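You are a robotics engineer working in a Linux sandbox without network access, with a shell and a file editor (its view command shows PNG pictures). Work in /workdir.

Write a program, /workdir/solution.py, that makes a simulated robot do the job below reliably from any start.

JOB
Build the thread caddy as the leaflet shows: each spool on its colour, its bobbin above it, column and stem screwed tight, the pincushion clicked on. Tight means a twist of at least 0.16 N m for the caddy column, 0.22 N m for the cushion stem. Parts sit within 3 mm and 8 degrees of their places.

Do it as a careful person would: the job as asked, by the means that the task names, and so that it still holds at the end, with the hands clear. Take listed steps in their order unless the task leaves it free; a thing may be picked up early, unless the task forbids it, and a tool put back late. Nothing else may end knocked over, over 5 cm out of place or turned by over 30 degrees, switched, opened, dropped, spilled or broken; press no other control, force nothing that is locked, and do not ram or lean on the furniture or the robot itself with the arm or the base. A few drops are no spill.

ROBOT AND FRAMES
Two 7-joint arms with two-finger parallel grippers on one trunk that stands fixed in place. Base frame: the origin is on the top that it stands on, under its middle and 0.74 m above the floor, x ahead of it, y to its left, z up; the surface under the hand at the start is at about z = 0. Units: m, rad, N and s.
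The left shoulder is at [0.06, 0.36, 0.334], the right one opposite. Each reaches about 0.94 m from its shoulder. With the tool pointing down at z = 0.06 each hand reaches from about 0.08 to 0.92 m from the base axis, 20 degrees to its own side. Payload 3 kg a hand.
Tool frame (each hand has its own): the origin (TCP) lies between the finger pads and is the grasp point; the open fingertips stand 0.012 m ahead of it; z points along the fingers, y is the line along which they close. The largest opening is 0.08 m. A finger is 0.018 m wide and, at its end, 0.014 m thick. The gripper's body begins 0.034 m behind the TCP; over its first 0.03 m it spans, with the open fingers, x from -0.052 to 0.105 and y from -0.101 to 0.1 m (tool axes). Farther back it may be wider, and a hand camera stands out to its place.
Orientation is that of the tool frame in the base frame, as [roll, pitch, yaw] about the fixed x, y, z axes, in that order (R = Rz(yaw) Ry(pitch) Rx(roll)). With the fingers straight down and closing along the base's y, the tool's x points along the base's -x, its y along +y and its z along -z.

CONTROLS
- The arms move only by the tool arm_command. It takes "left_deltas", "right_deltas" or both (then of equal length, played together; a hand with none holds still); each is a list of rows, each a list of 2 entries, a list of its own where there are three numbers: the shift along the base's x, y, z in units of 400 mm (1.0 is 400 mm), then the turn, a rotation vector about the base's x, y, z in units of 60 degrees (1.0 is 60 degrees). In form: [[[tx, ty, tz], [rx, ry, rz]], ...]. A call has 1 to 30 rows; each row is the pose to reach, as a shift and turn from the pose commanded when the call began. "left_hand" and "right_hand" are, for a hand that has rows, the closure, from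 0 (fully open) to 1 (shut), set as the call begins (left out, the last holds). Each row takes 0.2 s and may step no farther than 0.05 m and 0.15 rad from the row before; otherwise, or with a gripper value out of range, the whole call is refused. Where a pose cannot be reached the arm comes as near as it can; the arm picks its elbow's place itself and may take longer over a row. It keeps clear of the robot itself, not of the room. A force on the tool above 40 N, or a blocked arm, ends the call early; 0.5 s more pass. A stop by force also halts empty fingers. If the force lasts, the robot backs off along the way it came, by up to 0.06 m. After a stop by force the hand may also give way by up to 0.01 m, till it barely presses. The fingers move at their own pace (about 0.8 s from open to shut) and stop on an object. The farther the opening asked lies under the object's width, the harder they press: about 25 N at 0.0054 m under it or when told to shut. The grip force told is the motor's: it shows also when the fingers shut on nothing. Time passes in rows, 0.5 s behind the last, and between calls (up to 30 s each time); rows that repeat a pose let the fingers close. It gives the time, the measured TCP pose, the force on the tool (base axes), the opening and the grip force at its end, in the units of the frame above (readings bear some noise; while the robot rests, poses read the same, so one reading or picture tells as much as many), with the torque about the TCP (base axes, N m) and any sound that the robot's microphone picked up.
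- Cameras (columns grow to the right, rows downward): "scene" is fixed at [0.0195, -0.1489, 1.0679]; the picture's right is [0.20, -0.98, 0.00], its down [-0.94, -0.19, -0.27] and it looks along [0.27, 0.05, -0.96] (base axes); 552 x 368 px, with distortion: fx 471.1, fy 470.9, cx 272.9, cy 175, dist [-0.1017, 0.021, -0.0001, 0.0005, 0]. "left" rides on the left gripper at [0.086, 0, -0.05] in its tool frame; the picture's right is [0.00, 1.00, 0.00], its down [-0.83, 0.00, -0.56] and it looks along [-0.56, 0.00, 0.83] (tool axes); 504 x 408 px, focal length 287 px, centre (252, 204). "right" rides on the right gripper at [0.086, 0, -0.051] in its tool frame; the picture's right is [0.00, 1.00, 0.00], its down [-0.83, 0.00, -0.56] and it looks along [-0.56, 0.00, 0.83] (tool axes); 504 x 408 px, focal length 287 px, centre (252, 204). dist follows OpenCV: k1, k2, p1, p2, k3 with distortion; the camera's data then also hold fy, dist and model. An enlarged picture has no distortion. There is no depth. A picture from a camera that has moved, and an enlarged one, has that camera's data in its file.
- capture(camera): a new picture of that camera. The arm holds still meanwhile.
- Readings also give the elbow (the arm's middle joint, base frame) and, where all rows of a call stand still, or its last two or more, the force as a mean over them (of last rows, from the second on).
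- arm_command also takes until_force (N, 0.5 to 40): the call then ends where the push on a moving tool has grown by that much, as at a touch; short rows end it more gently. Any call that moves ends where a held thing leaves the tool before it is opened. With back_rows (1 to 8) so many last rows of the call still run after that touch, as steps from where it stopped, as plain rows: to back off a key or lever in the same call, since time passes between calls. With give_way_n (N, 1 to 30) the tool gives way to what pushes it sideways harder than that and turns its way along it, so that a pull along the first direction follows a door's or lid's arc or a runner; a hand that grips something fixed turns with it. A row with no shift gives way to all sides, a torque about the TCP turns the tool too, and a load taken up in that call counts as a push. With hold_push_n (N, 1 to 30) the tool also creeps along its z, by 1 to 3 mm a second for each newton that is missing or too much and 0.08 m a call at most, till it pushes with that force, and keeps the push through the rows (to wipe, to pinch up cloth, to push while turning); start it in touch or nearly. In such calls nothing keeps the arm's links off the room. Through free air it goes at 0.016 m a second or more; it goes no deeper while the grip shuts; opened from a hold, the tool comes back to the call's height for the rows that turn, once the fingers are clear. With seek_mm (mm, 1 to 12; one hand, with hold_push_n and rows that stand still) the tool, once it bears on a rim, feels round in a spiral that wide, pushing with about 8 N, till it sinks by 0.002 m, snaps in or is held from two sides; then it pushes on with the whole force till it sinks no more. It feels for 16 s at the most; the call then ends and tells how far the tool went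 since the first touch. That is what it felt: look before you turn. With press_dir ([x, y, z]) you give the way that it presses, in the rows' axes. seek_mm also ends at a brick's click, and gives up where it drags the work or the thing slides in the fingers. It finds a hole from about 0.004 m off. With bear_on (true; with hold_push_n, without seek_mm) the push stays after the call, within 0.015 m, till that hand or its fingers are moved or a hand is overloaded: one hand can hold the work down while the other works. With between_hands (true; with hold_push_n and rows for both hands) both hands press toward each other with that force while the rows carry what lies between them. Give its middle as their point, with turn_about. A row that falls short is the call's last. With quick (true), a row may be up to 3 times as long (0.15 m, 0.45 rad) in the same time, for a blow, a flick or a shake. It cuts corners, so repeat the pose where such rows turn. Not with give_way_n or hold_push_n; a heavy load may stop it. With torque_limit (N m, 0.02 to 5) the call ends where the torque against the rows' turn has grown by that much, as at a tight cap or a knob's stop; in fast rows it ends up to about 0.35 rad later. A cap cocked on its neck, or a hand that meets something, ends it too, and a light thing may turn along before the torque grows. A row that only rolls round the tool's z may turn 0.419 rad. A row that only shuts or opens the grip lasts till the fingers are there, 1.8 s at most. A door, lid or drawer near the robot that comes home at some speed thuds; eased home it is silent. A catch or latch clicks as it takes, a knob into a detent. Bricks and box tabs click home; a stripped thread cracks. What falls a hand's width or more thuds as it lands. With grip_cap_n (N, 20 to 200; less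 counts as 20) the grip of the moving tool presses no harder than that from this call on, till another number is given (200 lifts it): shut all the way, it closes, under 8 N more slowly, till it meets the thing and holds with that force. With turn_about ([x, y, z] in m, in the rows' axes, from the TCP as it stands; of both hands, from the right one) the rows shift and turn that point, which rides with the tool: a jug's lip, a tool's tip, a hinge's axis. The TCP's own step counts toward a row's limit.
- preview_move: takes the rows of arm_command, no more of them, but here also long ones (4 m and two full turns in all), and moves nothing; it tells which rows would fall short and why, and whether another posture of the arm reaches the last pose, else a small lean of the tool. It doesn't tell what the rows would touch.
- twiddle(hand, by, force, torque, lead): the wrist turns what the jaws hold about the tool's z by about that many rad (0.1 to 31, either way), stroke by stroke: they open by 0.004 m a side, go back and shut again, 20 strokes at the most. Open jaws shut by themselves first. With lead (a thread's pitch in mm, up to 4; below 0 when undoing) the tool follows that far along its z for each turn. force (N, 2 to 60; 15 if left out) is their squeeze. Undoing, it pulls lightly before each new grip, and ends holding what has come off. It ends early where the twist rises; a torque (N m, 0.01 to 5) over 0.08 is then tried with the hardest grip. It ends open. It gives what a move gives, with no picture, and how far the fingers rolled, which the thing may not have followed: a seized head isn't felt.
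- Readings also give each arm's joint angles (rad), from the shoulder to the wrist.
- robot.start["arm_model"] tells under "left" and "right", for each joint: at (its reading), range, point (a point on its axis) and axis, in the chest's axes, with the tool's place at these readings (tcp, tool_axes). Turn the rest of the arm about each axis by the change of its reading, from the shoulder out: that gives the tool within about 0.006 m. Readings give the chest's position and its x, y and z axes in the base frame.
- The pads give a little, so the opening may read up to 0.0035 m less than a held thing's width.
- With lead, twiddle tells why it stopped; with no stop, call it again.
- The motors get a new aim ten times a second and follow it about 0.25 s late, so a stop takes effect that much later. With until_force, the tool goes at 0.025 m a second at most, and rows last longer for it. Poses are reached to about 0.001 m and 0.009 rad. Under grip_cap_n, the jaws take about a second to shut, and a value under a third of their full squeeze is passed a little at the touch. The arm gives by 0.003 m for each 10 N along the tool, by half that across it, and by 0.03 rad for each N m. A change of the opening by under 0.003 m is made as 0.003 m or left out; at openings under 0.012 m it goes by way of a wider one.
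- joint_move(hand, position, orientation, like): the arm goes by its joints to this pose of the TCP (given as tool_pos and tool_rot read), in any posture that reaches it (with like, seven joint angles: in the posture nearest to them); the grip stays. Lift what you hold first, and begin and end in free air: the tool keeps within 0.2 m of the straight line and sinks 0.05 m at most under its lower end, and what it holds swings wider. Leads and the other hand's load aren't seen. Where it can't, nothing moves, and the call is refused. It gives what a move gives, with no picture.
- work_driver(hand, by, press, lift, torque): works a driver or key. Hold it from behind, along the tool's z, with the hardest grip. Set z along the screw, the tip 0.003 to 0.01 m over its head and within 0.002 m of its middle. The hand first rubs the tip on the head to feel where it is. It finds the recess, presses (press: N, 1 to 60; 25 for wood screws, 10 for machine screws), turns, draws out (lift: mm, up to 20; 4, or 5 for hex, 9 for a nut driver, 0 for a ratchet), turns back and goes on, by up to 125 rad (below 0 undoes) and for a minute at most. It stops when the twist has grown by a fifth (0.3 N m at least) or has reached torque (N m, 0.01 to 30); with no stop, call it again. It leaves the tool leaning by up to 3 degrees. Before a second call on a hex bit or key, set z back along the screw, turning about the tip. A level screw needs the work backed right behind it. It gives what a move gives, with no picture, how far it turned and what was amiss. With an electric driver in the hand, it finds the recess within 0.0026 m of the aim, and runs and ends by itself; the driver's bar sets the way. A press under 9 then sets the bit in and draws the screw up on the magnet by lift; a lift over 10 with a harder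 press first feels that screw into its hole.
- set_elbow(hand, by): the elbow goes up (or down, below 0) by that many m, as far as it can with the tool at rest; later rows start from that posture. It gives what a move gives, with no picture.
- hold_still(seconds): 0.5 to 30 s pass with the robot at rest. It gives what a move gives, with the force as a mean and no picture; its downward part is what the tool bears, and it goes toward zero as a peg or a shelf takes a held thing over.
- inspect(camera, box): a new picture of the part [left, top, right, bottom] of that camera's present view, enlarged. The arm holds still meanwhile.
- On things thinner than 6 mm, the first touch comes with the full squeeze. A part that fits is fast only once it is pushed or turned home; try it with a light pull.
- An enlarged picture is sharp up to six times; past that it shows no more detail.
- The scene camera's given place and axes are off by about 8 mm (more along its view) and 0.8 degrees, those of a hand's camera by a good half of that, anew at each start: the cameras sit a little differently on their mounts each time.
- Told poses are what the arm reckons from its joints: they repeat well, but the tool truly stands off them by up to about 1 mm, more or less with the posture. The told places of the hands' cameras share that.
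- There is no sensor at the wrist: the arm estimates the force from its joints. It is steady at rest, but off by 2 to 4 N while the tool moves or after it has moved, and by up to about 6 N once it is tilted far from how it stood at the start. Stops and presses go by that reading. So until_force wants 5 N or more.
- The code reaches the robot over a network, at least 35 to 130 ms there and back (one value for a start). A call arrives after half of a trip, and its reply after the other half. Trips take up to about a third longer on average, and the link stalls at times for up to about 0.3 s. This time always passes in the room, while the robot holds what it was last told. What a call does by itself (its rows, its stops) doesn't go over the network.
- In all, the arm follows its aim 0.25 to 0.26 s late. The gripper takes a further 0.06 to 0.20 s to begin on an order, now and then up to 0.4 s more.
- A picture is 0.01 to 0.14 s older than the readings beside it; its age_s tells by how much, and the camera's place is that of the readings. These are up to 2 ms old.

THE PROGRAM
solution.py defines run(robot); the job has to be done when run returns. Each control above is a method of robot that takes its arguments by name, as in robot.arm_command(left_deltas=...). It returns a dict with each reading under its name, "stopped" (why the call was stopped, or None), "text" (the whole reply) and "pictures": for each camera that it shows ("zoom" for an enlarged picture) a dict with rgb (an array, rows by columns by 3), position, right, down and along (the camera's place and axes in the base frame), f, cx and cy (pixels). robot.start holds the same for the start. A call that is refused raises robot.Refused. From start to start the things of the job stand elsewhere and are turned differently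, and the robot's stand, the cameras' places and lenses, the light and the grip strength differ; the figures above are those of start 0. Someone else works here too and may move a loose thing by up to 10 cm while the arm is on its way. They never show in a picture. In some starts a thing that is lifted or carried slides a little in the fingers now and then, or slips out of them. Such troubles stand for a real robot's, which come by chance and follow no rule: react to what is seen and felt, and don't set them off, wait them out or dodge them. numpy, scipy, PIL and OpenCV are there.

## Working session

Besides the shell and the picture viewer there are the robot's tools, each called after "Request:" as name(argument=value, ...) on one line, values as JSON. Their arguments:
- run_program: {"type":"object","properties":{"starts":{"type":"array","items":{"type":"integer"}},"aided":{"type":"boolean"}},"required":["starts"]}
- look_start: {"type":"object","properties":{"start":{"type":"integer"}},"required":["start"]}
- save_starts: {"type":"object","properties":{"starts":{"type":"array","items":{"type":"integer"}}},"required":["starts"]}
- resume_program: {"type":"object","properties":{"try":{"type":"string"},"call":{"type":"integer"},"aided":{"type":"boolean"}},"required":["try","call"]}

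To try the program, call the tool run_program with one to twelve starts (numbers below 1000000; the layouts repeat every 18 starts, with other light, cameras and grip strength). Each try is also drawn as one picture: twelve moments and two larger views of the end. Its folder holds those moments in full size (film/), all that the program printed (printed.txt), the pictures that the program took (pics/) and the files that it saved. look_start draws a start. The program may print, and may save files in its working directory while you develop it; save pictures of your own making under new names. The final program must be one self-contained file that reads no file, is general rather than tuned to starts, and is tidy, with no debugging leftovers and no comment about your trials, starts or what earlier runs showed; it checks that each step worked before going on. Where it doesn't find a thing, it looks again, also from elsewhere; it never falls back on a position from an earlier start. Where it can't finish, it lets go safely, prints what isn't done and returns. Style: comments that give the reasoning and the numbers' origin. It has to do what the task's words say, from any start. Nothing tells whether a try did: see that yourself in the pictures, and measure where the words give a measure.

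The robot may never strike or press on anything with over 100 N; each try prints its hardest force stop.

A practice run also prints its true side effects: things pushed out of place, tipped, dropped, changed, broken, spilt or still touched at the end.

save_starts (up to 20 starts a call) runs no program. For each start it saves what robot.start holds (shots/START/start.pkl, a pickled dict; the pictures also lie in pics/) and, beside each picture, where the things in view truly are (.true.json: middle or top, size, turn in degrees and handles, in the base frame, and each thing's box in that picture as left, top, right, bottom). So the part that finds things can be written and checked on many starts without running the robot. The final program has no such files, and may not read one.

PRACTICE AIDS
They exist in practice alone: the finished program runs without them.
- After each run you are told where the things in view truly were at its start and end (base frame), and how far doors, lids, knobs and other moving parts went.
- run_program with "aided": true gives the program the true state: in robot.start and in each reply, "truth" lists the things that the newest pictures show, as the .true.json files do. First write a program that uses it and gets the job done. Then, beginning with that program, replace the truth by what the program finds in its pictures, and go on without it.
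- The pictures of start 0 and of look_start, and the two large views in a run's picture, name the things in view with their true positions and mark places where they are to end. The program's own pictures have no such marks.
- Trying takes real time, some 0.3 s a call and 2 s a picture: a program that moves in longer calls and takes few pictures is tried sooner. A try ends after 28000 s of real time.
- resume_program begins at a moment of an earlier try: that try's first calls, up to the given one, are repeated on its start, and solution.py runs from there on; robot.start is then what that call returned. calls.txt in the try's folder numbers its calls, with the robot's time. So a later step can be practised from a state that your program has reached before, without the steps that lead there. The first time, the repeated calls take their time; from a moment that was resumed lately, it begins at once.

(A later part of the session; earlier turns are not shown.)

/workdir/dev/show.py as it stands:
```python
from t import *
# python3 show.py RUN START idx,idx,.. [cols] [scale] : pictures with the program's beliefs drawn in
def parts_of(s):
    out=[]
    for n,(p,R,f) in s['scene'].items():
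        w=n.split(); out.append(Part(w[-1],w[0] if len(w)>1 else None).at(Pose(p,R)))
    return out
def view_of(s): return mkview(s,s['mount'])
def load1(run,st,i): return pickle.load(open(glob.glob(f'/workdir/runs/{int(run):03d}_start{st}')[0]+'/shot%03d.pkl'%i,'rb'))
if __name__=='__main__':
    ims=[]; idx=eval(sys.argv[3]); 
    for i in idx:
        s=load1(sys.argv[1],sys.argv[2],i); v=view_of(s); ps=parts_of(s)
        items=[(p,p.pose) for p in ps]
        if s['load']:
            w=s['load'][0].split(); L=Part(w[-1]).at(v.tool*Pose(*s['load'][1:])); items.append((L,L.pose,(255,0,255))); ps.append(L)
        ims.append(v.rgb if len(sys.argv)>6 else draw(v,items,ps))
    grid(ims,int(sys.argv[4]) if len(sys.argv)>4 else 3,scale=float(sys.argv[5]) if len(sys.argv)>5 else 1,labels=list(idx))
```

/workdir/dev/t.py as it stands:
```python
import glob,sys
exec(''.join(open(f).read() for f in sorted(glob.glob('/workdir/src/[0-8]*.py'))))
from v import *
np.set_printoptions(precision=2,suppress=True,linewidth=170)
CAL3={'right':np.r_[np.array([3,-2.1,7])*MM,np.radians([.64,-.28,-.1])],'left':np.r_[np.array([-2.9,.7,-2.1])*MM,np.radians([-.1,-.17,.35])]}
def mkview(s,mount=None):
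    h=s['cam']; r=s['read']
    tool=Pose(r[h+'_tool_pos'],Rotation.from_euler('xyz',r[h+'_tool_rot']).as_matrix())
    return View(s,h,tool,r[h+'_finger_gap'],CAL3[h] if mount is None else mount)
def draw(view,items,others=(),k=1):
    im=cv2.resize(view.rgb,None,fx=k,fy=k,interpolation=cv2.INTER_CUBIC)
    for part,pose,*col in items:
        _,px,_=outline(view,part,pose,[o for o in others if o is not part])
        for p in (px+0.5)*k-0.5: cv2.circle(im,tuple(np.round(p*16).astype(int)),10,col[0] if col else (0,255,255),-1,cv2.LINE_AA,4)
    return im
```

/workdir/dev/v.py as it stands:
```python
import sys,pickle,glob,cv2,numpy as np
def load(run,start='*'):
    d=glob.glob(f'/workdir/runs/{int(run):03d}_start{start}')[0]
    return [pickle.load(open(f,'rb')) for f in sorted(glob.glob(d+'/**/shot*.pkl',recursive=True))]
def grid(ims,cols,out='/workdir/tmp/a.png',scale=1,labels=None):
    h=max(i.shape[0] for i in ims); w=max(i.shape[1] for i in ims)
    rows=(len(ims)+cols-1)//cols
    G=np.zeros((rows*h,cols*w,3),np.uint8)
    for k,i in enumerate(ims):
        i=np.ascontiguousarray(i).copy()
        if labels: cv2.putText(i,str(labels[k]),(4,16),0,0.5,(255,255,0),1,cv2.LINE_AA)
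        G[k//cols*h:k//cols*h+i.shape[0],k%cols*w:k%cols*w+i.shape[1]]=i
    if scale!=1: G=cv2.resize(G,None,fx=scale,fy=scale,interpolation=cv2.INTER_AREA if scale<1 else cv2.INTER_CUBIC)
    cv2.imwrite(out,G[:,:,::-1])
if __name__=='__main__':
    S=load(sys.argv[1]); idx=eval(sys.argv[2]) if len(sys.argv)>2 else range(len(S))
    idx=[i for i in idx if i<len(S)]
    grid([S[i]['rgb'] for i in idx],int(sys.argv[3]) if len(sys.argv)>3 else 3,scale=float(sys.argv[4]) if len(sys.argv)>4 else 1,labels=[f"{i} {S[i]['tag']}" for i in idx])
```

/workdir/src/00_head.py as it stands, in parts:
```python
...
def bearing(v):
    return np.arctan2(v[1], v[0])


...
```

```bash
cd /workdir && grep -n "====\|SETBACK\|SEAT\|ANCHOR\|RECOVER\|MISSING\|PLAN" runs/015_start26/log.txt | sed -n 1,200p | cut -c1-190
```

```text
1:====  column
73:  MISSING []
74:  PLAN column ('column', 'l 0.54 hd  -40 p 0.00 d0', 'l 1.28 hd  117 p 0.00 d0', 'None') 0.6s
100:  ANCHOR 0.92 [273.7 89.4 0.5 | ax 0.0 0.0 | yaw -1.6]
114:  SEAT 0.75 [-1.   -0.08 -1.51] [273.7 89.4 22.5 | ax 0.0 0.0 | yaw -1.6]
116:====  teal spool
117:  PLAN teal spool ('teal spool', 'r 0.63 hd  160 p 0.00 d0', 'r 0.73 hd   78 p 0.00 d0', 'None') 0.2s
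148:  ANCHOR 0.86 [273.6 90.8 0.4 | ax 0.0 0.0 | yaw -1.5]
160:  SEAT 0.82 [ 0.15 -0.3  -0.3 ] [258.5 141.6 22.4 | ax 0.0 0.0 | yaw -1.5]
162:====  green spool
163:  PLAN green spool ('green spool', 'r 0.32 hd  140 p 0.00 d0', 'r 0.73 hd    8 p 0.00 d0', 'None') 0.9s
188:  ANCHOR 0.89 [273.3 90.3 0.2 | ax 0.0 0.0 | yaw -1.4]
198:  SEAT 0.73 [-0.04  0.01  0.18] [316.9 120.4 22.2 | ax 0.0 0.0 | yaw -1.4]
200:====  yellow spool
201:  PLAN yellow spool ('yellow spool', 'r 0.84 hd   60 p 0.25 d0', 'r 1.17 hd  139 p 0.25 d0', 'None') 2.2s
229:  ANCHOR 0.88 [273.2 90.8 0.2 | ax 0.0 0.0 | yaw -1.8]
239:  SEAT 0.86 [ 0.66 -0.09  0.3 ] [315.1 58.3 22.2 | ax 0.0 0.0 | yaw -1.8]
241:====  orange spool
242:  PLAN orange spool ('orange spool', 'r 0.25 hd  -30 p 0.00 d0', 'r 1.17 hd -141 p 0.00 d0', 'None') 0.6s
273:  ANCHOR 0.84 [273.2 91.3 -0.2 | ax 0.0 0.0 | yaw -1.5]
283:  SEAT 0.67 [-0.42 -0.08  0.35] [255.5 41.3 21.8 | ax 0.0 0.0 | yaw -1.5]
285:====  red spool
286:  PLAN red spool ('red spool', 'r 0.63 hd -140 p 0.25 d0', 'r 1.21 hd   -2 p 0.25 d0', 'None') 0.6s
315:  ANCHOR 0.83 [273.0 91.0 -0.1 | ax 0.0 0.0 | yaw -1.6]
326:  SEAT 0.88 [-1.23  0.29  0.92] [220.1 92.4 21.9 | ax 0.0 0.0 | yaw -1.6]
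328:====  teal bobbin
329:  PLAN teal bobbin ('purple spool', 'r 0.88 hd  -90 p 0.00 d0', 'r 0.24 hd   22 p 0.00 d0', '[426.8 41.7 0.0 | ax 0.0 0.0 | yaw 0.0]') 16.9s
359:  PLAN teal bobbin ('teal bobbin', 'r 1.50 hd  -40 p -0.50 d0', 'r 1.18 hd   69 p -0.50 d0', 'None') 9.7s
388:  ANCHOR 0.73 [273.6 90.8 0.2 | ax 0.0 0.0 | yaw -2.0]
398:  SEAT 0.93 [-0.52  0.28 -0.25] [259.0 141.8 72.2 | ax 0.0 0.0 | yaw -2.0]
400:====  green bobbin
401:  PLAN green bobbin ('green bobbin', 'l 1.22 hd -130 p -0.25 d0', 'l 0.99 hd   -1 p -0.25 d0', 'None') 7.6s
431:  ANCHOR 0.83 [273.0 90.4 -0.1 | ax 0.0 0.0 | yaw -2.0]
441:  SEAT 0.84 [ 0.23 -0.22  0.31] [316.9 120.0 71.9 | ax 0.0 0.0 | yaw -2.0]
443:====  yellow bobbin
444:  PLAN yellow bobbin ('yellow bobbin', 'l 2.28 hd -130 p 0.00 d0', 'l 0.63 hd  -12 p 0.00 d0', 'None') 3.0s
471:  ANCHOR 0.84 [273.2 90.6 -0.3 | ax 0.0 0.0 | yaw -2.3]
481:  SEAT 0.78 [ 0.28 -0.12  0.58] [314.8 57.8 71.7 | ax 0.0 0.0 | yaw -2.3]
483:====  orange bobbin
484:  PLAN orange bobbin ('orange bobbin', 'l 0.57 hd  120 p 0.00 d0', 'l 0.83 hd -142 p 0.00 d0', 'None') 2.4s
510:  ANCHOR 0.86 [273.4 90.0 -0.6 | ax 0.0 0.0 | yaw -2.2]
521:  SEAT 0.76 [ 0.41 -0.24  1.01] [255.1 40.3 71.4 | ax 0.0 0.0 | yaw -2.2]
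523:====  red bobbin
524:  PLAN red bobbin ('red bobbin', 'r 0.56 hd -100 p 0.00 d0', 'r 0.61 hd -151 p 0.00 d0', 'None') 2.3s
555:  ANCHOR 0.71 [273.4 91.0 0.5 | ax 0.0 0.0 | yaw -1.9]
565:  SEAT 0.83 [-0.91  0.41  0.32] [220.4 92.7 72.5 | ax 0.0 0.0 | yaw -1.9]
567:====  tier
568:  PLAN tier ('tier', 'l 0.20 hd  150 p 0.00 d0', 'l 0.21 hd  143 p 0.00 d0', 'None') 2.0s
598:  ANCHOR 0.67 [273.9 90.0 22.4 | ax 0.0 0.0 | yaw -1.9]
610:  SEAT 0.79 [-0.31  0.4  -0.41] [273.9 90.0 110.4 | ax 0.0 0.0 | yaw -1.6]
612:====  stem
613:  PLAN stem ('stem', 'r 0.20 hd  180 p 0.00 d0', 'r 0.20 hd  137 p 0.00 d0', 'None') 0.7s
645:  ANCHOR 0.87 [273.4 90.8 110.2 | ax 0.0 0.0 | yaw -1.5]
659:  SEAT 0.68 [ 0.49 -0.56 -0.37] [273.4 90.8 136.2 | ax 0.0 0.0 | yaw -1.5]
661:====  pink spool
662:  PLAN pink spool ('pink spool', 'r 0.59 hd -170 p -0.25 d0', 'r 1.13 hd   58 p -0.25 d0', 'None') 1.0s
689:  ANCHOR 0.61 [274.3 90.4 109.9 | ax 0.0 0.0 | yaw -2.0]
701:  ANCHOR 0.84 [274.3 89.3 109.4 | ax 0.0 0.0 | yaw -3.1]
715:  SETBACK in check_seat : the pink spool does not sit on its place
716:  RECOVER
756:  MISSING []
757:  PLAN pink spool ('pink spool', 'r 1.27 hd -120 p 0.50 d0', 'r 1.24 hd -121 p 0.50 d0', 'None') 0.6s
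785:  ANCHOR 0.81 [273.7 90.4 109.5 | ax 0.0 0.0 | yaw -4.1]
796:  SEAT 0.82 [ 0.69 -0.26  0.57] [299.0 127.6 119.5 | ax 0.0 0.0 | yaw -4.1]
798:====  purple spool
799:  PLAN purple spool ('purple spool', 'l 0.64 hd   30 p -0.25 d0', 'l 1.13 hd  -64 p -0.25 d0', 'None') 0.2s
830:  ANCHOR 0.91 [274.3 89.8 109.6 | ax 0.0 0.0 | yaw -4.4]
843:  SETBACK in check_seat : the purple spool does not sit on its place
844:  RECOVER
883:  MISSING []
884:  PLAN purple spool ('purple spool', 'l 1.32 hd  110 p 0.50 d0', 'l 1.25 hd  113 p 0.50 d0', 'None') 0.7s
915:  ANCHOR 0.79 [274.0 89.7 110.0 | ax 0.0 0.0 | yaw -4.1]
927:  SEAT 0.81 [ 0.61 -0.97  0.15] [293.7 49.3 120.0 | ax 0.0 0.0 | yaw -4.1]
929:====  blue spool
930:  PLAN blue spool ('blue spool', 'r 0.54 hd   10 p -0.25 d0', 'r 1.17 hd  178 p -0.25 d0', 'None') 1.6s
958:  ANCHOR 0.92 [274.4 90.8 110.3 | ax 0.0 0.0 | yaw -3.9]
969:  SETBACK in check_seat : the blue spool does not sit on its place
970:  RECOVER
1010:  MISSING []
1011:  PLAN blue spool ('blue spool', 'r 2.21 hd  180 p -0.86 d0', 'r 2.24 hd  171 p -0.86 d0', 'None') 1.8s
1037:  ANCHOR 0.93 [274.1 91.0 110.2 | ax 0.0 0.0 | yaw -3.9]
1049:  ANCHOR 0.89 [274.3 90.7 110.2 | ax 0.0 0.0 | yaw -3.9]
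1061:  ANCHOR 0.92 [274.1 90.9 110.3 | ax 0.0 0.0 | yaw -3.9]
1073:  ANCHOR 0.91 [274.4 90.9 110.3 | ax 0.0 0.0 | yaw -3.9]
1085:  ANCHOR 0.93 [274.4 90.8 110.5 | ax 0.0 0.0 | yaw -3.9]
1097:  ANCHOR 0.92 [274.3 91.0 110.5 | ax 0.0 0.0 | yaw -3.9]
1105:  SETBACK in advance : the blue spool does not find its pin
1106:  RECOVER
1145:  MISSING []
1161:  ANCHOR 0.87 [274.0 90.5 110.5 | ax 0.0 0.0 | yaw -4.1]
1173:  ANCHOR 0.89 [274.1 90.6 111.0 | ax 0.0 0.0 | yaw -4.2]
1185:  ANCHOR 0.87 [274.1 90.5 110.9 | ax 0.0 0.0 | yaw -4.2]
1200:  ANCHOR 0.86 [274.2 90.5 110.9 | ax 0.0 0.0 | yaw -4.2]
1211:  SEAT 0.98 [ 0.25 -1.05 -0.26] [228.9 93.8 120.8 | ax 0.0 0.0 | yaw -4.2]
1213:====  pink bobbin
1214:  PLAN pink bobbin ('pink bobbin', 'r 1.08 hd  170 p 0.25 d0', 'r 1.53 hd -130 p 0.25 d0', 'None') 9.4s
1243:  SETBACK in measure_anchor : the tier is not where it was
1244:  RECOVER
1282:  MISSING []
1295:  ANCHOR 0.66 [272.8 89.5 109.0 | ax 0.0 0.0 | yaw -3.5]
1308:  SETBACK in check_seat : the pink bobbin does not sit on its place
1309:  RECOVER
1346:  MISSING []
1347:  PLAN pink bobbin None 0.3s
1348:  SETBACK in advance : no grip reaches the pink bobbin
1349:  RECOVER
1386:  MISSING []
1387:  PLAN pink bobbin None 0.3s
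1388:  SETBACK in advance : no grip reaches the pink bobbin
1389:  RECOVER
1426:  MISSING []
1427:  PLAN pink bobbin None 0.3s
1428:  SETBACK in advance : no grip reaches the pink bobbin
1429:  RECOVER
1466:  MISSING []
1467:  PLAN pink bobbin None 0.3s
1468:  SETBACK in advance : no grip reaches the pink bobbin
1469:  RECOVER
1506:  MISSING []
1507:  PLAN pink bobbin None 0.2s
1508:  SETBACK in advance : no grip reaches the pink bobbin
1509:  RECOVER
1546:  MISSING []
1547:  PLAN pink bobbin None 0.2s
1548:  SETBACK in advance : no grip reaches the pink bobbin
1549:  RECOVER
1586:  MISSING []
1587:  PLAN pink bobbin None 0.3s
1588:  SETBACK in advance : no grip reaches the pink bobbin
1589:  RECOVER
1626:  MISSING []
1627:  PLAN pink bobbin None 0.2s
1628:  SETBACK in advance : no grip reaches the pink bobbin
1629:  RECOVER
1666:  MISSING []
1667:  PLAN pink bobbin None 0.3s
1668:  SETBACK in advance : no grip reaches the pink bobbin
1669:  RECOVER
1706:  MISSING []
1707:  PLAN pink bobbin None 0.3s
1708:  SETBACK in advance : no grip reaches the pink bobbin
```

```bash
cd /workdir && sed -n 661,716p runs/015_start26/log.txt | cut -c1-200 | grep -v TEXT; sed -n 828,843p runs/015_start26/log.txt | cut -c1-200| grep -v TEXT;  sed -n 956,969p runs/015_start26/log.txt | cut -c1-200| grep -v TEXT; sed -n 1236,1243p runs/015_start26/log.txt | cut -c1-200| grep -v TEXT; sed -n 1290,1308p runs/015_start26/log.txt | cut -c1-200| grep -v TEXT
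```

```text
====  pink spool
  PLAN pink spool ('pink spool', 'r 0.59 hd -170 p -0.25 d0', 'r 1.13 hd   58 p -0.25 d0', 'None') 1.0s
  c487 t848 r arm_c {'right_hand': 0.5125} -> [273.4  89.9 247.1] gap 38.9 F[-1.8  0.1 -1.8] g0  
  c488 t851 r joint  -> [328.8 343.1 405.7] gap 38.9 F[ 0.3 -1.9 -1.4] g0  
  c489 t852 r joint  -> [285.  329.1 128.6] gap 38.9 F[ 0.6  0.4 -1.7] g0  
  shot 111 f 929
  LOCATE 0.76 pink spool [284.5 329.3 4.3 | ax -0.0 0.0 | yaw 0.9]
  c492 t854 r arm_c  -> [284.4 329.3  79.5] gap 38.9 F[ 0.1  0.3 -0.9] g0  
  shot 112 f 643
  LOCATE 0.76 pink spool [284.7 329.0 4.4 | ax -0.0 0.0 | yaw 0.9]
  c494 t855 r arm_c  -> [284.4 329.1  71.9] gap 38.9 F[ 0.6 -0.8 -0.1] g0  
  c495 t856 r arm_c {'until_force': 7} -> [284.8 329.2  50. ] gap 38.9 F[0.1 0.5 0.1] g0  
  FEEL left 0.6
  c496 t858 r arm_c {'right_hand': 1.0} -> [284.8 329.2  50. ] gap 27.9 F[0.2 0.6 0.5] g34  
  c497 t859 r arm_c  -> [285.  328.7 128.8] gap 27.9 F[-0.9  0.8 -1.6] g33  
  shot 113 f 505
  HOLD 0.76 [-10.75 -0.56 43.79 | sw 14.1 side 0.2]
  DEST None r 1.12 hd   58 p -0.25 d0
  c499 t860 r joint  -> [285.1 328.1 167.6] gap 27.9 F[ 0.4  0.6 -2.5] g33  
  c500 t864 r joint  -> [296.4 129.9 318.5] gap 27.9 F[-0.6  1.6 -1.8] g33  
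  c501 t865 r joint  -> [296.5 130.2 278.1] gap 27.9 F[ 0.1 -0.6  0.8] g33  
  shot 114 f 500
  HOLD 0.78 [-11.25 -0.65 43.82 | sw 14.3 side 0.2]
  LOOKOUT [17.32 10.   25.  ]
  c504 t866 r arm_c  -> [314.2 139.6 258.6] gap 27.9 F[-1.1  0.6  0.1] g33  
  shot 115 f 502
  HOLD 0.78 [-11.31 -0.30 43.82 | sw 14.4 side 0.2]
  shot 116 f 770
  ANCHOR 0.61 [274.3 90.4 109.9 | ax 0.0 0.0 | yaw -2.0]
  c507 t867 r arm_c  -> [298.3 128.5 258.6] gap 27.9 F[1.3 1.7 0.7] g33  
  c509 t868 r arm_c  -> [297.8 128.2 235.9] gap 27.9 F[-1.5  0.8  0.2] g33  
  c510 t870 r arm_c {'until_force': 7} -> [298.5 128.5 232.1] gap 27.9 F[ 0.5 -1.4  0.6] g33  stopped in row 7 (right hand): the force on the tool changed by as much as was asked; the commanded pose n
  c511 t872 r arm_c {'until_force': 7} -> [298.7 128.3 231.7] gap 27.9 F[ 0.2 -1.1  0.6] g32  stopped in row 4 (right hand): the force on the tool changed by as much as was asked; the commanded pose n
  FEEL left 4.6
  c512 t872 r arm_c  -> [298.2 128.6 258.6] gap 27.9 F[ 0.1  0.5 -1.2] g33  
  LOOKOUT [17.32 10.   25.  ]
  c514 t873 r arm_c  -> [315.6 138.8 258.2] gap 27.9 F[-1.2  0.  -1.1] g33  
  shot 117 f 502
  HOLD 0.78 [-11.26 -0.28 44.23 | sw 14.4 side 0.3]
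  shot 118 f 770
  ANCHOR 0.84 [274.3 89.3 109.4 | ax 0.0 0.0 | yaw -3.1]
  c517 t875 r arm_c  -> [298.6 127.2 258.2] gap 27.9 F[ 0.6  0.2 -1.4] g33  
  c519 t876 r arm_c  -> [298.4 126.6 236.3] gap 27.9 F[-0.4  0.3  0.6] g33  
  c520 t876 r arm_c  -> [299.  127.8 236. ] gap 27.9 F[-0.5 -0.6  0.3] g33  
  c521 t877 r arm_c  -> [299.  127.7 236. ] gap 27.9 F[-0.5 -0.6  0.3] g33  
  c522 t878 r arm_c  -> [298.7 126.8 236. ] gap 27.9 F[-0.3 -0.4  0.1] g33  
  c523 t880 r arm_c {'until_force': 7} -> [298.8 127.3 226.9] gap 27.9 F[-0.2 -0.5  2.4] g33  
  FEEL left -0.1
  c524 t884 r arm_c {'until_force': 7} -> [299. 127. 166.] gap 27.9 F[-1.3  1.3  2. ] g33  stopped in row 13 (right hand): the force on the tool changed by as much as was asked; the commanded pose now
  c525 t884 r arm_c {'until_force': 7} -> [299.  127.1 166. ] gap 27.9 F[-1.6  0.6  4. ] g33  
  FEEL left 1.0
  c526 t885 r arm_c {'right_hand': 0.5125} -> [299.2 127.  164.4] gap 38.9 F[-0.9  1.1  1.7] g0  
  c527 t886 r arm_c  -> [299.  126.2 194.9] gap 38.9 F[-1.   0.7 -1.2] g0  
  shot 119 f 610
  SETBACK in check_seat : the pink spool does not sit on its place
  RECOVER
  HOLD 0.80 [-11.68 0.31 44.60 | sw 14.4 side -0.3]
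  shot 140 f 760
  ANCHOR 0.91 [274.3 89.8 109.6 | ax 0.0 0.0 | yaw -4.4]
  c614 t994 l arm_c  -> [293.2  48.9 257.6] gap 27.9 F[ 0.9 -1.4  1.9] g33  
  c616 t995 l arm_c  -> [294.6  48.9 236.6] gap 27.9 F[0.6 1.2 0.3] g33  
  c617 t996 l arm_c  -> [292.9  49.4 236.7] gap 27.9 F[0.6 0.4 0.3] g33  
  c618 t996 l arm_c  -> [293.   49.4 236.6] gap 27.9 F[0.6 0.4 0.2] g33  
  c619 t997 l arm_c  -> [294.   49.9 236.6] gap 27.9 F[0.8 0.5 0.6] g33  
  c620 t999 l arm_c {'until_force': 7} -> [294.   49.7 228. ] gap 27.9 F[ 1.2 -0.8 -1.4] g33  
  FEEL left 0.3
  c621 t1002 l arm_c {'until_force': 7} -> [294.   49.2 166.2] gap 27.9 F[ 0.7 -2.2  2.7] g34  
  FEEL left 0.5
  c622 t1003 l arm_c {'left_hand': 0.5125} -> [293.9  49.2 166.2] gap 38.9 F[ 0.7 -2.3  2.4] g0  
  c623 t1004 l arm_c  -> [293.8  49.5 196.1] gap 38.9 F[ 1.1 -0.2  0.7] g0  
  shot 141 f 591
  SETBACK in check_seat : the purple spool does not sit on its place
  HOLD 0.76 [-10.30 -0.07 43.32 | sw 14.3 side -0.1]
  shot 162 f 761
  ANCHOR 0.92 [274.4 90.8 110.3 | ax 0.0 0.0 | yaw -3.9]
  c711 t1116 r arm_c  -> [228.6  93.8 258.4] gap 28.2 F[-2.1  0.7 -0.8] g33  
  c713 t1117 r arm_c  -> [228.8  93.3 235.2] gap 28.2 F[0.1 0.9 0. ] g34  
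  c714 t1119 r arm_c {'until_force': 7} -> [229.  94. 227.] gap 28.2 F[0.6 1.2 0.5] g33  
  FEEL left 0.2
  c715 t1122 r arm_c {'until_force': 7} -> [228.8  93.5 165.7] gap 28.2 F[-0.6  0.1  1.5] g33  stopped in row 13 (right hand): the force on the tool changed by as much as was asked; the commanded pose
  c716 t1123 r arm_c {'until_force': 7} -> [228.8  93.6 165.6] gap 28.2 F[-0.7 -0.4  3.6] g33  
  FEEL left 0.8
  c717 t1124 r arm_c {'right_hand': 0.5125} -> [228.6  94.  164.6] gap 39.2 F[-0.6  0.4  1.3] g0  
  c718 t1125 r arm_c  -> [229.   93.4 194.8] gap 39.2 F[-0.7  0.7 -1.4] g0  
  shot 163 f 603
  SETBACK in check_seat : the blue spool does not sit on its place
  shot 210 f 540
  HOLD 0.87 [4.71 0.02 15.72 | sw -13.9 side 0.4]
  LOOKOUT [ 0.  0. 25.]
  c933 t1371 r arm_c  -> [299.4 127.7 229.9] gap 19.4 F[-0.5  0.4 -0.9] g33  
  shot 211 f 530
  HOLD 0.86 [4.72 -0.26 15.65 | sw -14.1 side 0.5]
  shot 212 f 552
  SETBACK in measure_anchor : the tier is not where it was
  LOOKOUT [ 0.  0. 25.]
  c973 t1432 r arm_c  -> [298.5 126.7 228.5] gap 19.4 F[-0.5  0.9 -1.2] g33  
  shot 223 f 532
  HOLD 0.86 [4.69 -0.20 15.40 | sw -14.1 side 0.6]
  shot 224 f 542
  ANCHOR 0.66 [272.8 89.5 109.0 | ax 0.0 0.0 | yaw -3.5]
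  c976 t1433 r arm_c  -> [297.4 126.2 228.8] gap 19.4 F[ 0.4  0.7 -0.6] g32  
  c978 t1434 r arm_c  -> [297.4 126.1 204.7] gap 19.4 F[0.  0.7 0.1] g33  
  c979 t1435 r arm_c  -> [298.3 126.3 204.1] gap 19.4 F[-0.7  0.7 -0.6] g33  
  c980 t1436 r arm_c  -> [298.  126.2 204.4] gap 19.4 F[-0.5  0.4 -0.8] g33  
  c981 t1438 r arm_c {'until_force': 7} -> [297.9 127.2 195.7] gap 19.4 F[1.4 3.6 0.9] g33  
  FEEL left 0.5
  c982 t1439 r arm_c {'until_force': 7} -> [298.3 127.3 187.2] gap 19.4 F[-0.5  2.9  0.3] g33  stopped in row 3 (right hand): the force on the tool changed by as much as was asked; the commanded pose 
  c983 t1440 r arm_c {'until_force': 7} -> [298.1 127.5 187.2] gap 19.4 F[-0.1  1.5  0.3] g33  stopped in row 1 (right hand): the force on the tool changed by as much as was asked; the commanded pose 
  FEEL left 4.0
  c984 t1441 r arm_c {'right_hand': 0.61875} -> [297.9 126.2 186.8] gap 30.4 F[-0.2  2.4 -1.1] g0  
  c985 t1442 r arm_c  -> [297.6 126.5 217.1] gap 30.4 F[ 0.   1.  -1.5] g0  
  shot 225 f 640
  SETBACK in check_seat : the pink bobbin does not sit on its place
```

```bash
cd /workdir/dev && export OMP_NUM_THREADS=1 && timeout 200 python3 show.py 15 26 116,119,141,212,224,225 3 1
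```

```text
(no output)
```

View /workdir/tmp/a.png

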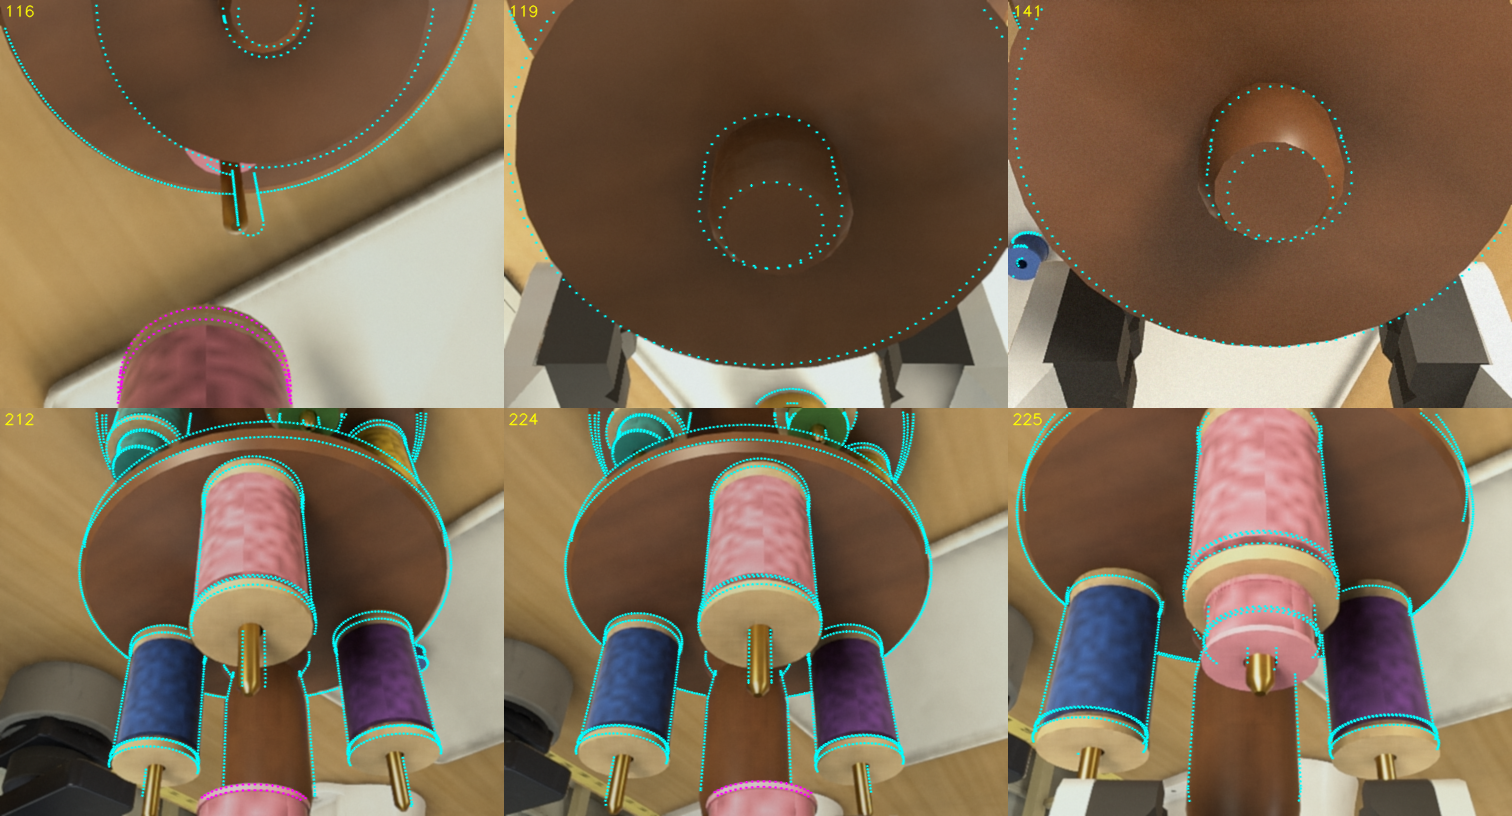

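```bash
cd /workdir/dev && cat t.py | head -60; cat > a1.py <<'E'
from show import *
s=load1(15,26,225)
for t in s['truth']: print({k:v for k,v in t.items() if k not in('box',)})
for n,(p,R,f) in s['scene'].items(): print(n,p*1000,np.degrees(bearing(R[:,0])),f)
E
OMP_NUM_THREADS=1 python3 a1.py | cut -c1-250
```

```text
import glob,sys
exec(''.join(open(f).read() for f in sorted(glob.glob('/workdir/src/[0-8]*.py'))))
from v import *
np.set_printoptions(precision=2,suppress=True,linewidth=170)
CAL3={'right':np.r_[np.array([3,-2.1,7])*MM,np.radians([.64,-.28,-.1])],'left':np.r_[np.array([-2.9,.7,-2.1])*MM,np.radians([-.1,-.17,.35])]}
def mkview(s,mount=None):
    h=s['cam']; r=s['read']
    tool=Pose(r[h+'_tool_pos'],Rotation.from_euler('xyz',r[h+'_tool_rot']).as_matrix())
    return View(s,h,tool,r[h+'_finger_gap'],CAL3[h] if mount is None else mount)
def draw(view,items,others=(),k=1):
    im=cv2.resize(view.rgb,None,fx=k,fy=k,interpolation=cv2.INTER_CUBIC)
    for part,pose,*col in items:
        _,px,_=outline(view,part,pose,[o for o in others if o is not part])
        for p in (px+0.5)*k-0.5: cv2.circle(im,tuple(np.round(p*16).astype(int)),10,col[0] if col else (0,255,255),-1,cv2.LINE_AA,4)
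    return im
{'name': 'caddy tier', 'centre': [0.273, 0.089, 0.149], 'size': [0.128, 0.128, 0.078], 'yaw': -93.0, 'tilt': 0, 'foot_top_z': [0.11, 0.188]}
{'name': 'silk spool', 'centre': [0.221, 0.091, 0.047], 'size': [0.029, 0.029, 0.05], 'yaw': 54.0, 'tilt': 0, 'foot_top_z': [0.022, 0.072]}
{'name': 'silk bobbin', 'centre': [0.22, 0.091, 0.078], 'size': [0.021, 0.021, 0.012], 'yaw': -3.0, 'tilt': 0, 'foot_top_z': [0.072, 0.084]}
{'name': 'silk spool', 'centre': [0.255, 0.04, 0.047], 'size': [0.029, 0.029, 0.05], 'yaw': 158.0, 'tilt': 0, 'foot_top_z': [0.022, 0.072]}
{'name': 'silk bobbin', 'centre': [0.255, 0.039, 0.078], 'size': [0.021, 0.021, 0.012], 'yaw': 143.0, 'tilt': 0, 'foot_top_z': [0.072, 0.084]}
{'name': 'silk spool', 'centre': [0.315, 0.058, 0.047], 'size': [0.029, 0.029, 0.05], 'yaw': -12.0, 'tilt': 0, 'foot_top_z': [0.022, 0.072]}
{'name': 'silk bobbin', 'centre': [0.315, 0.057, 0.078], 'size': [0.021, 0.021, 0.012], 'yaw': 80.0, 'tilt': 0, 'foot_top_z': [0.072, 0.084]}
{'name': 'silk spool', 'centre': [0.317, 0.119, 0.047], 'size': [0.029, 0.029, 0.05], 'yaw': 137.0, 'tilt': 0, 'foot_top_z': [0.022, 0.072]}
{'name': 'silk bobbin', 'centre': [0.317, 0.119, 0.078], 'size': [0.021, 0.021, 0.012], 'yaw': 35.0, 'tilt': 0, 'foot_top_z': [0.072, 0.084]}
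{'name': 'silk spool', 'centre': [0.258, 0.14, 0.047], 'size': [0.029, 0.029, 0.05], 'yaw': -168.0, 'tilt': 0, 'foot_top_z': [0.022, 0.072]}
{'name': 'silk bobbin', 'centre': [0.258, 0.141, 0.078], 'size': [0.021, 0.021, 0.012], 'yaw': 18.0, 'tilt': 0, 'foot_top_z': [0.072, 0.084]}
{'name': 'silk spool', 'centre': [0.229, 0.092, 0.145], 'size': [0.029, 0.029, 0.05], 'yaw': 56.0, 'tilt': 0, 'foot_top_z': [0.12, 0.17]}
{'name': 'silk bobbin', 'centre': [0.246, -0.121, 0.01], 'size': [0.021, 0.021, 0.012], 'yaw': -179.0, 'tilt': 0, 'foot_top_z': [0.004, 0.016]}
{'name': 'silk spool', 'centre': [0.294, 0.049, 0.145], 'size': [0.029, 0.029, 0.05], 'yaw': -70.0, 'tilt': 0, 'foot_top_z': [0.12, 0.17]}
{'name': 'silk bobbin', 'centre': [0.233, 0.311, 0.01], 'size': [0.021, 0.021, 0.012], 'yaw': -121.0, 'tilt': 0, 'foot_top_z': [0.004, 0.016]}
{'name': 'silk spool', 'centre': [0.298, 0.126, 0.145], 'size': [0.029, 0.029, 0.05], 'yaw': -78.0, 'tilt': 0, 'foot_top_z': [0.12, 0.17]}
base [272.76  89.49  -1.02] -1.3483041953077877 True
column [272.76  89.49  20.98] -1.348304195336913 True
teal spool [257.58 140.27  20.98] -1.3483041953077877 True
green spool [316.36 119.63  20.98] -1.3483041953077877 True
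yellow spool [314.9   57.34  20.98] -1.3483041953077877 True
orange spool [255.2   39.48  20.98] -1.3483041953077877 True
red spool [219.78  90.74  20.98] -1.3483041953077877 True
teal bobbin [257.58 140.27  70.98] -1.3483041953077877 True
green bobbin [316.36 119.63  70.98] -1.3483041953077877 True
yellow bobbin [314.9   57.34  70.98] -1.3483041953077877 True
orange bobbin [255.2   39.48  70.98] -1.3483041953077877 True
red bobbin [219.78  90.74  70.98] -1.3483041953077877 True
tier [272.76  89.49 108.98] -3.490164991087696 True
stem [272.76  89.49 134.17] -3.490164991087696 True
pink spool [298.09 127.33 118.67] -3.490164991087696 True
purple spool [293.35  48.85 118.67] -3.490164991087696 True
blue spool [226.85  92.29 118.67] -3.490164991087696 True
pink bobbin [298.09 127.33 167.11] -3.490164991087696 False
purple bobbin [233.43 311.08   4.  ] -0.2822095480882909 False
blue bobbin [ 246.29 -120.03    4.  ] -1.535902108537684 False
cushion [418.67 356.44   4.  ] 0.16028924477820639 False
```

```bash
cd /workdir && sed -n 1011,1062p runs/015_start26/log.txt | cut -c1-170 | grep -v TEXT; sed -n 1146,1211p runs/015_start26/log.txt | grep  "HOLD\|FEEL\|DEST\|ANCH"| cut -c1-170; cd dev; cat > a1.py <<'E'
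from show import *
for i in (60,119,141,163,175,200,212,225):
    s=load1(15,26,i); print(i,[f"{n} {np.linalg.det(R)**(1/3):.5f}" for n,(p,R,f) in s['scene'].items() if n in('base','tier')])
E
OMP_NUM_THREADS=1 python3 a1.py
```

```text
  PLAN blue spool ('blue spool', 'r 2.21 hd  180 p -0.86 d0', 'r 2.24 hd  171 p -0.86 d0', 'None') 1.8s
  c752 t1177 r arm_c {'right_hand': 0.5125} -> [ 419.6 -250.7  369.8] gap 39.2 F[1.9 2.4 0.1] g0  
  c753 t1179 r joint  -> [376.1 -82.5 324.6] gap 39.2 F[-0.8  0.1  0.1] g0  
  c754 t1181 r joint  -> [227.8  93.5 285.4] gap 39.2 F[ 2.  -1.3 -0.9] g0  
  shot 172 f 1195
  LOCATE 0.90 blue spool [229.1 93.9 120.6 | ax 0.0 -0.0 | yaw -5.1]
  c757 t1183 r arm_c  -> [228.3  93.2 196.1] gap 39.2 F[-0.1  0.6  0.2] g0  
  shot 173 f 657
  LOCATE 0.85 blue spool [229.2 93.8 120.7 | ax 0.0 -0.0 | yaw -5.1]
  c759 t1184 r arm_c  -> [228.3  93.2 187.6] gap 39.2 F[ 0.1 -0.2 -0.6] g0  
  c760 t1185 r arm_c  -> [229.3  93.5 188.7] gap 39.2 F[ 0.2  0.  -1.4] g0  
  c761 t1186 r arm_c {'until_force': 7} -> [229.6  93.2 165.5] gap 39.2 F[ 1.1 -0.6  0. ] g0  
  FEEL left -0.2
  c762 t1187 r arm_c {'right_hand': 1.0} -> [229.6  93.2 165.6] gap 27.9 F[ 1.1 -0.6  0.2] g33  
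  c763 t1189 r arm_c  -> [228.9  93.4 285.2] gap 27.9 F[-0.5  0.6 -2.7] g33  
  shot 174 f 507
  HOLD 0.94 [-37.48 -0.19 25.67 | sw 54.7 side 0.1]
  DEST None r 2.52 hd  171 p -0.96 d0
  c765 t1190 r joint  -> [230.2  93.5 288.7] gap 27.9 F[-0.1 -0.2 -3.2] g33  
  shot 175 f 502
  HOLD 0.94 [-37.91 -0.19 25.58 | sw 54.8 side 0.1]
  LOOKOUT [-40.   -69.28  25.  ]
  c768 t1193 r arm_c  -> [189.6  24.1 258.7] gap 27.9 F[ 1.4  0.9 -0.9] g33  
  shot 176 f 502
  HOLD 0.92 [-37.71 -0.67 25.43 | sw 54.9 side 0.1]
  shot 177 f 830
  ANCHOR 0.93 [274.1 91.0 110.2 | ax 0.0 0.0 | yaw -3.9]
  c771 t1195 r arm_c  -> [230.2  93.2 259.2] gap 27.9 F[-1.2 -0.9 -3.1] g33  
  c773 t1196 r arm_c  -> [229.9  93.3 236.8] gap 27.9 F[ 0.9  0.7 -1.1] g33  
  c774 t1198 r arm_c {'until_force': 7} -> [229.6  93.2 234.1] gap 27.9 F[-0.2  0.9  0.1] g33  stopped in row 5 (right hand): the force on the tool changed by as much as 
  c775 t1199 r arm_c {'until_force': 7} -> [229.3  93.4 234. ] gap 27.9 F[-0.1  1.2 -0.2] g33  stopped in row 4 (right hand): the force on the tool changed by as much as 
  FEEL left 6.3
  c776 t1200 r arm_c  -> [229.8  92.7 258.1] gap 27.9 F[-0.2  0.8 -2.1] g33  
  LOOKOUT [-30.   -51.96  25.  ]
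  c778 t1202 r arm_c  -> [199.7  41.1 258.7] gap 27.9 F[ 0.4  0.1 -1.9] g34  
  shot 178 f 502
  HOLD 0.93 [-37.53 -0.29 25.60 | sw 54.9 side 0.2]
  shot 179 f 804
  ANCHOR 0.89 [274.3 90.7 110.2 | ax 0.0 0.0 | yaw -3.9]
  c781 t1204 r arm_c  -> [229.1  93.6 258.7] gap 27.9 F[ 0.6  0.1 -2.6] g33  
  c783 t1206 r arm_c  -> [230.   93.8 236.6] gap 27.9 F[ 0.   1.1 -1.3] g33  
  c784 t1208 r arm_c {'until_force': 7} -> [229.7  94.4 234.1] gap 27.9 F[ 0.   1.1 -0.6] g34  stopped in row 6 (right hand): the force on the tool changed by as much as 
  c785 t1209 r arm_c {'until_force': 7} -> [229.5  94.3 234.1] gap 27.9 F[-0.3  0.6 -0.5] g33  stopped in row 4 (right hand): the force on the tool changed by as much as 
  FEEL left 6.5
  c786 t1210 r arm_c  -> [229.8  93.7 258.6] gap 27.9 F[ 0.8  0.8 -3. ] g33  
  LOOKOUT [-40.   -69.28  25.  ]
  c788 t1212 r arm_c  -> [190.3  24.2 258.4] gap 27.9 F[-0.8  1.8 -1.3] g33  
  shot 180 f 502
  HOLD 0.93 [-37.87 -0.15 25.16 | sw 54.9 side 0.2]
  shot 181 f 825
  ANCHOR 0.92 [274.1 90.9 110.3 | ax 0.0 0.0 | yaw -3.9]
  c791 t1214 r arm_c  -> [232.3  94.2 258.4] gap 27.9 F[-0.4 -0.4 -0.7] g33  
  HOLD 0.80 [-37.50 -0.52 24.77 | sw 54.8 side 0.3]
  DEST None r 4.64 hd  172 p -0.96 d0
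  HOLD 0.93 [-37.56 -0.64 25.49 | sw 54.8 side 0.3]
  HOLD 0.93 [-37.63 -0.56 25.49 | sw 54.9 side 0.3]
  ANCHOR 0.87 [274.0 90.5 110.5 | ax 0.0 0.0 | yaw -4.1]
  FEEL left 5.8
  HOLD 0.92 [-37.38 -0.66 25.46 | sw 54.9 side 0.3]
  ANCHOR 0.89 [274.1 90.6 111.0 | ax 0.0 0.0 | yaw -4.2]
  FEEL left 5.9
  HOLD 0.92 [-37.38 -0.67 25.43 | sw 54.9 side 0.3]
  ANCHOR 0.87 [274.1 90.5 110.9 | ax 0.0 0.0 | yaw -4.2]
  FEEL left 5.9
  HOLD 0.93 [-37.40 -0.61 25.63 | sw 54.8 side 0.3]
  ANCHOR 0.86 [274.2 90.5 110.9 | ax 0.0 0.0 | yaw -4.2]
  FEEL left 0.5
  FEEL left 48.6
60 ['base 1.00000', 'tier 1.00000']
119 ['base 1.00000', 'tier 1.00000']
141 ['base 1.00000', 'tier 1.00000']
163 ['base 1.00000', 'tier 1.00000']
175 ['base 1.00000', 'tier 1.00000']
200 ['base 1.00000', 'tier 1.00000']
212 ['base 1.00000', 'tier 0.99990']
225 ['base 1.00000', 'tier 0.99971']
```

```bash
cd /workdir/dev && export OMP_NUM_THREADS=1 && timeout 200 python3 show.py 15 26 173,174,175,177,113,114 3 1
```

```text
(no output)
```

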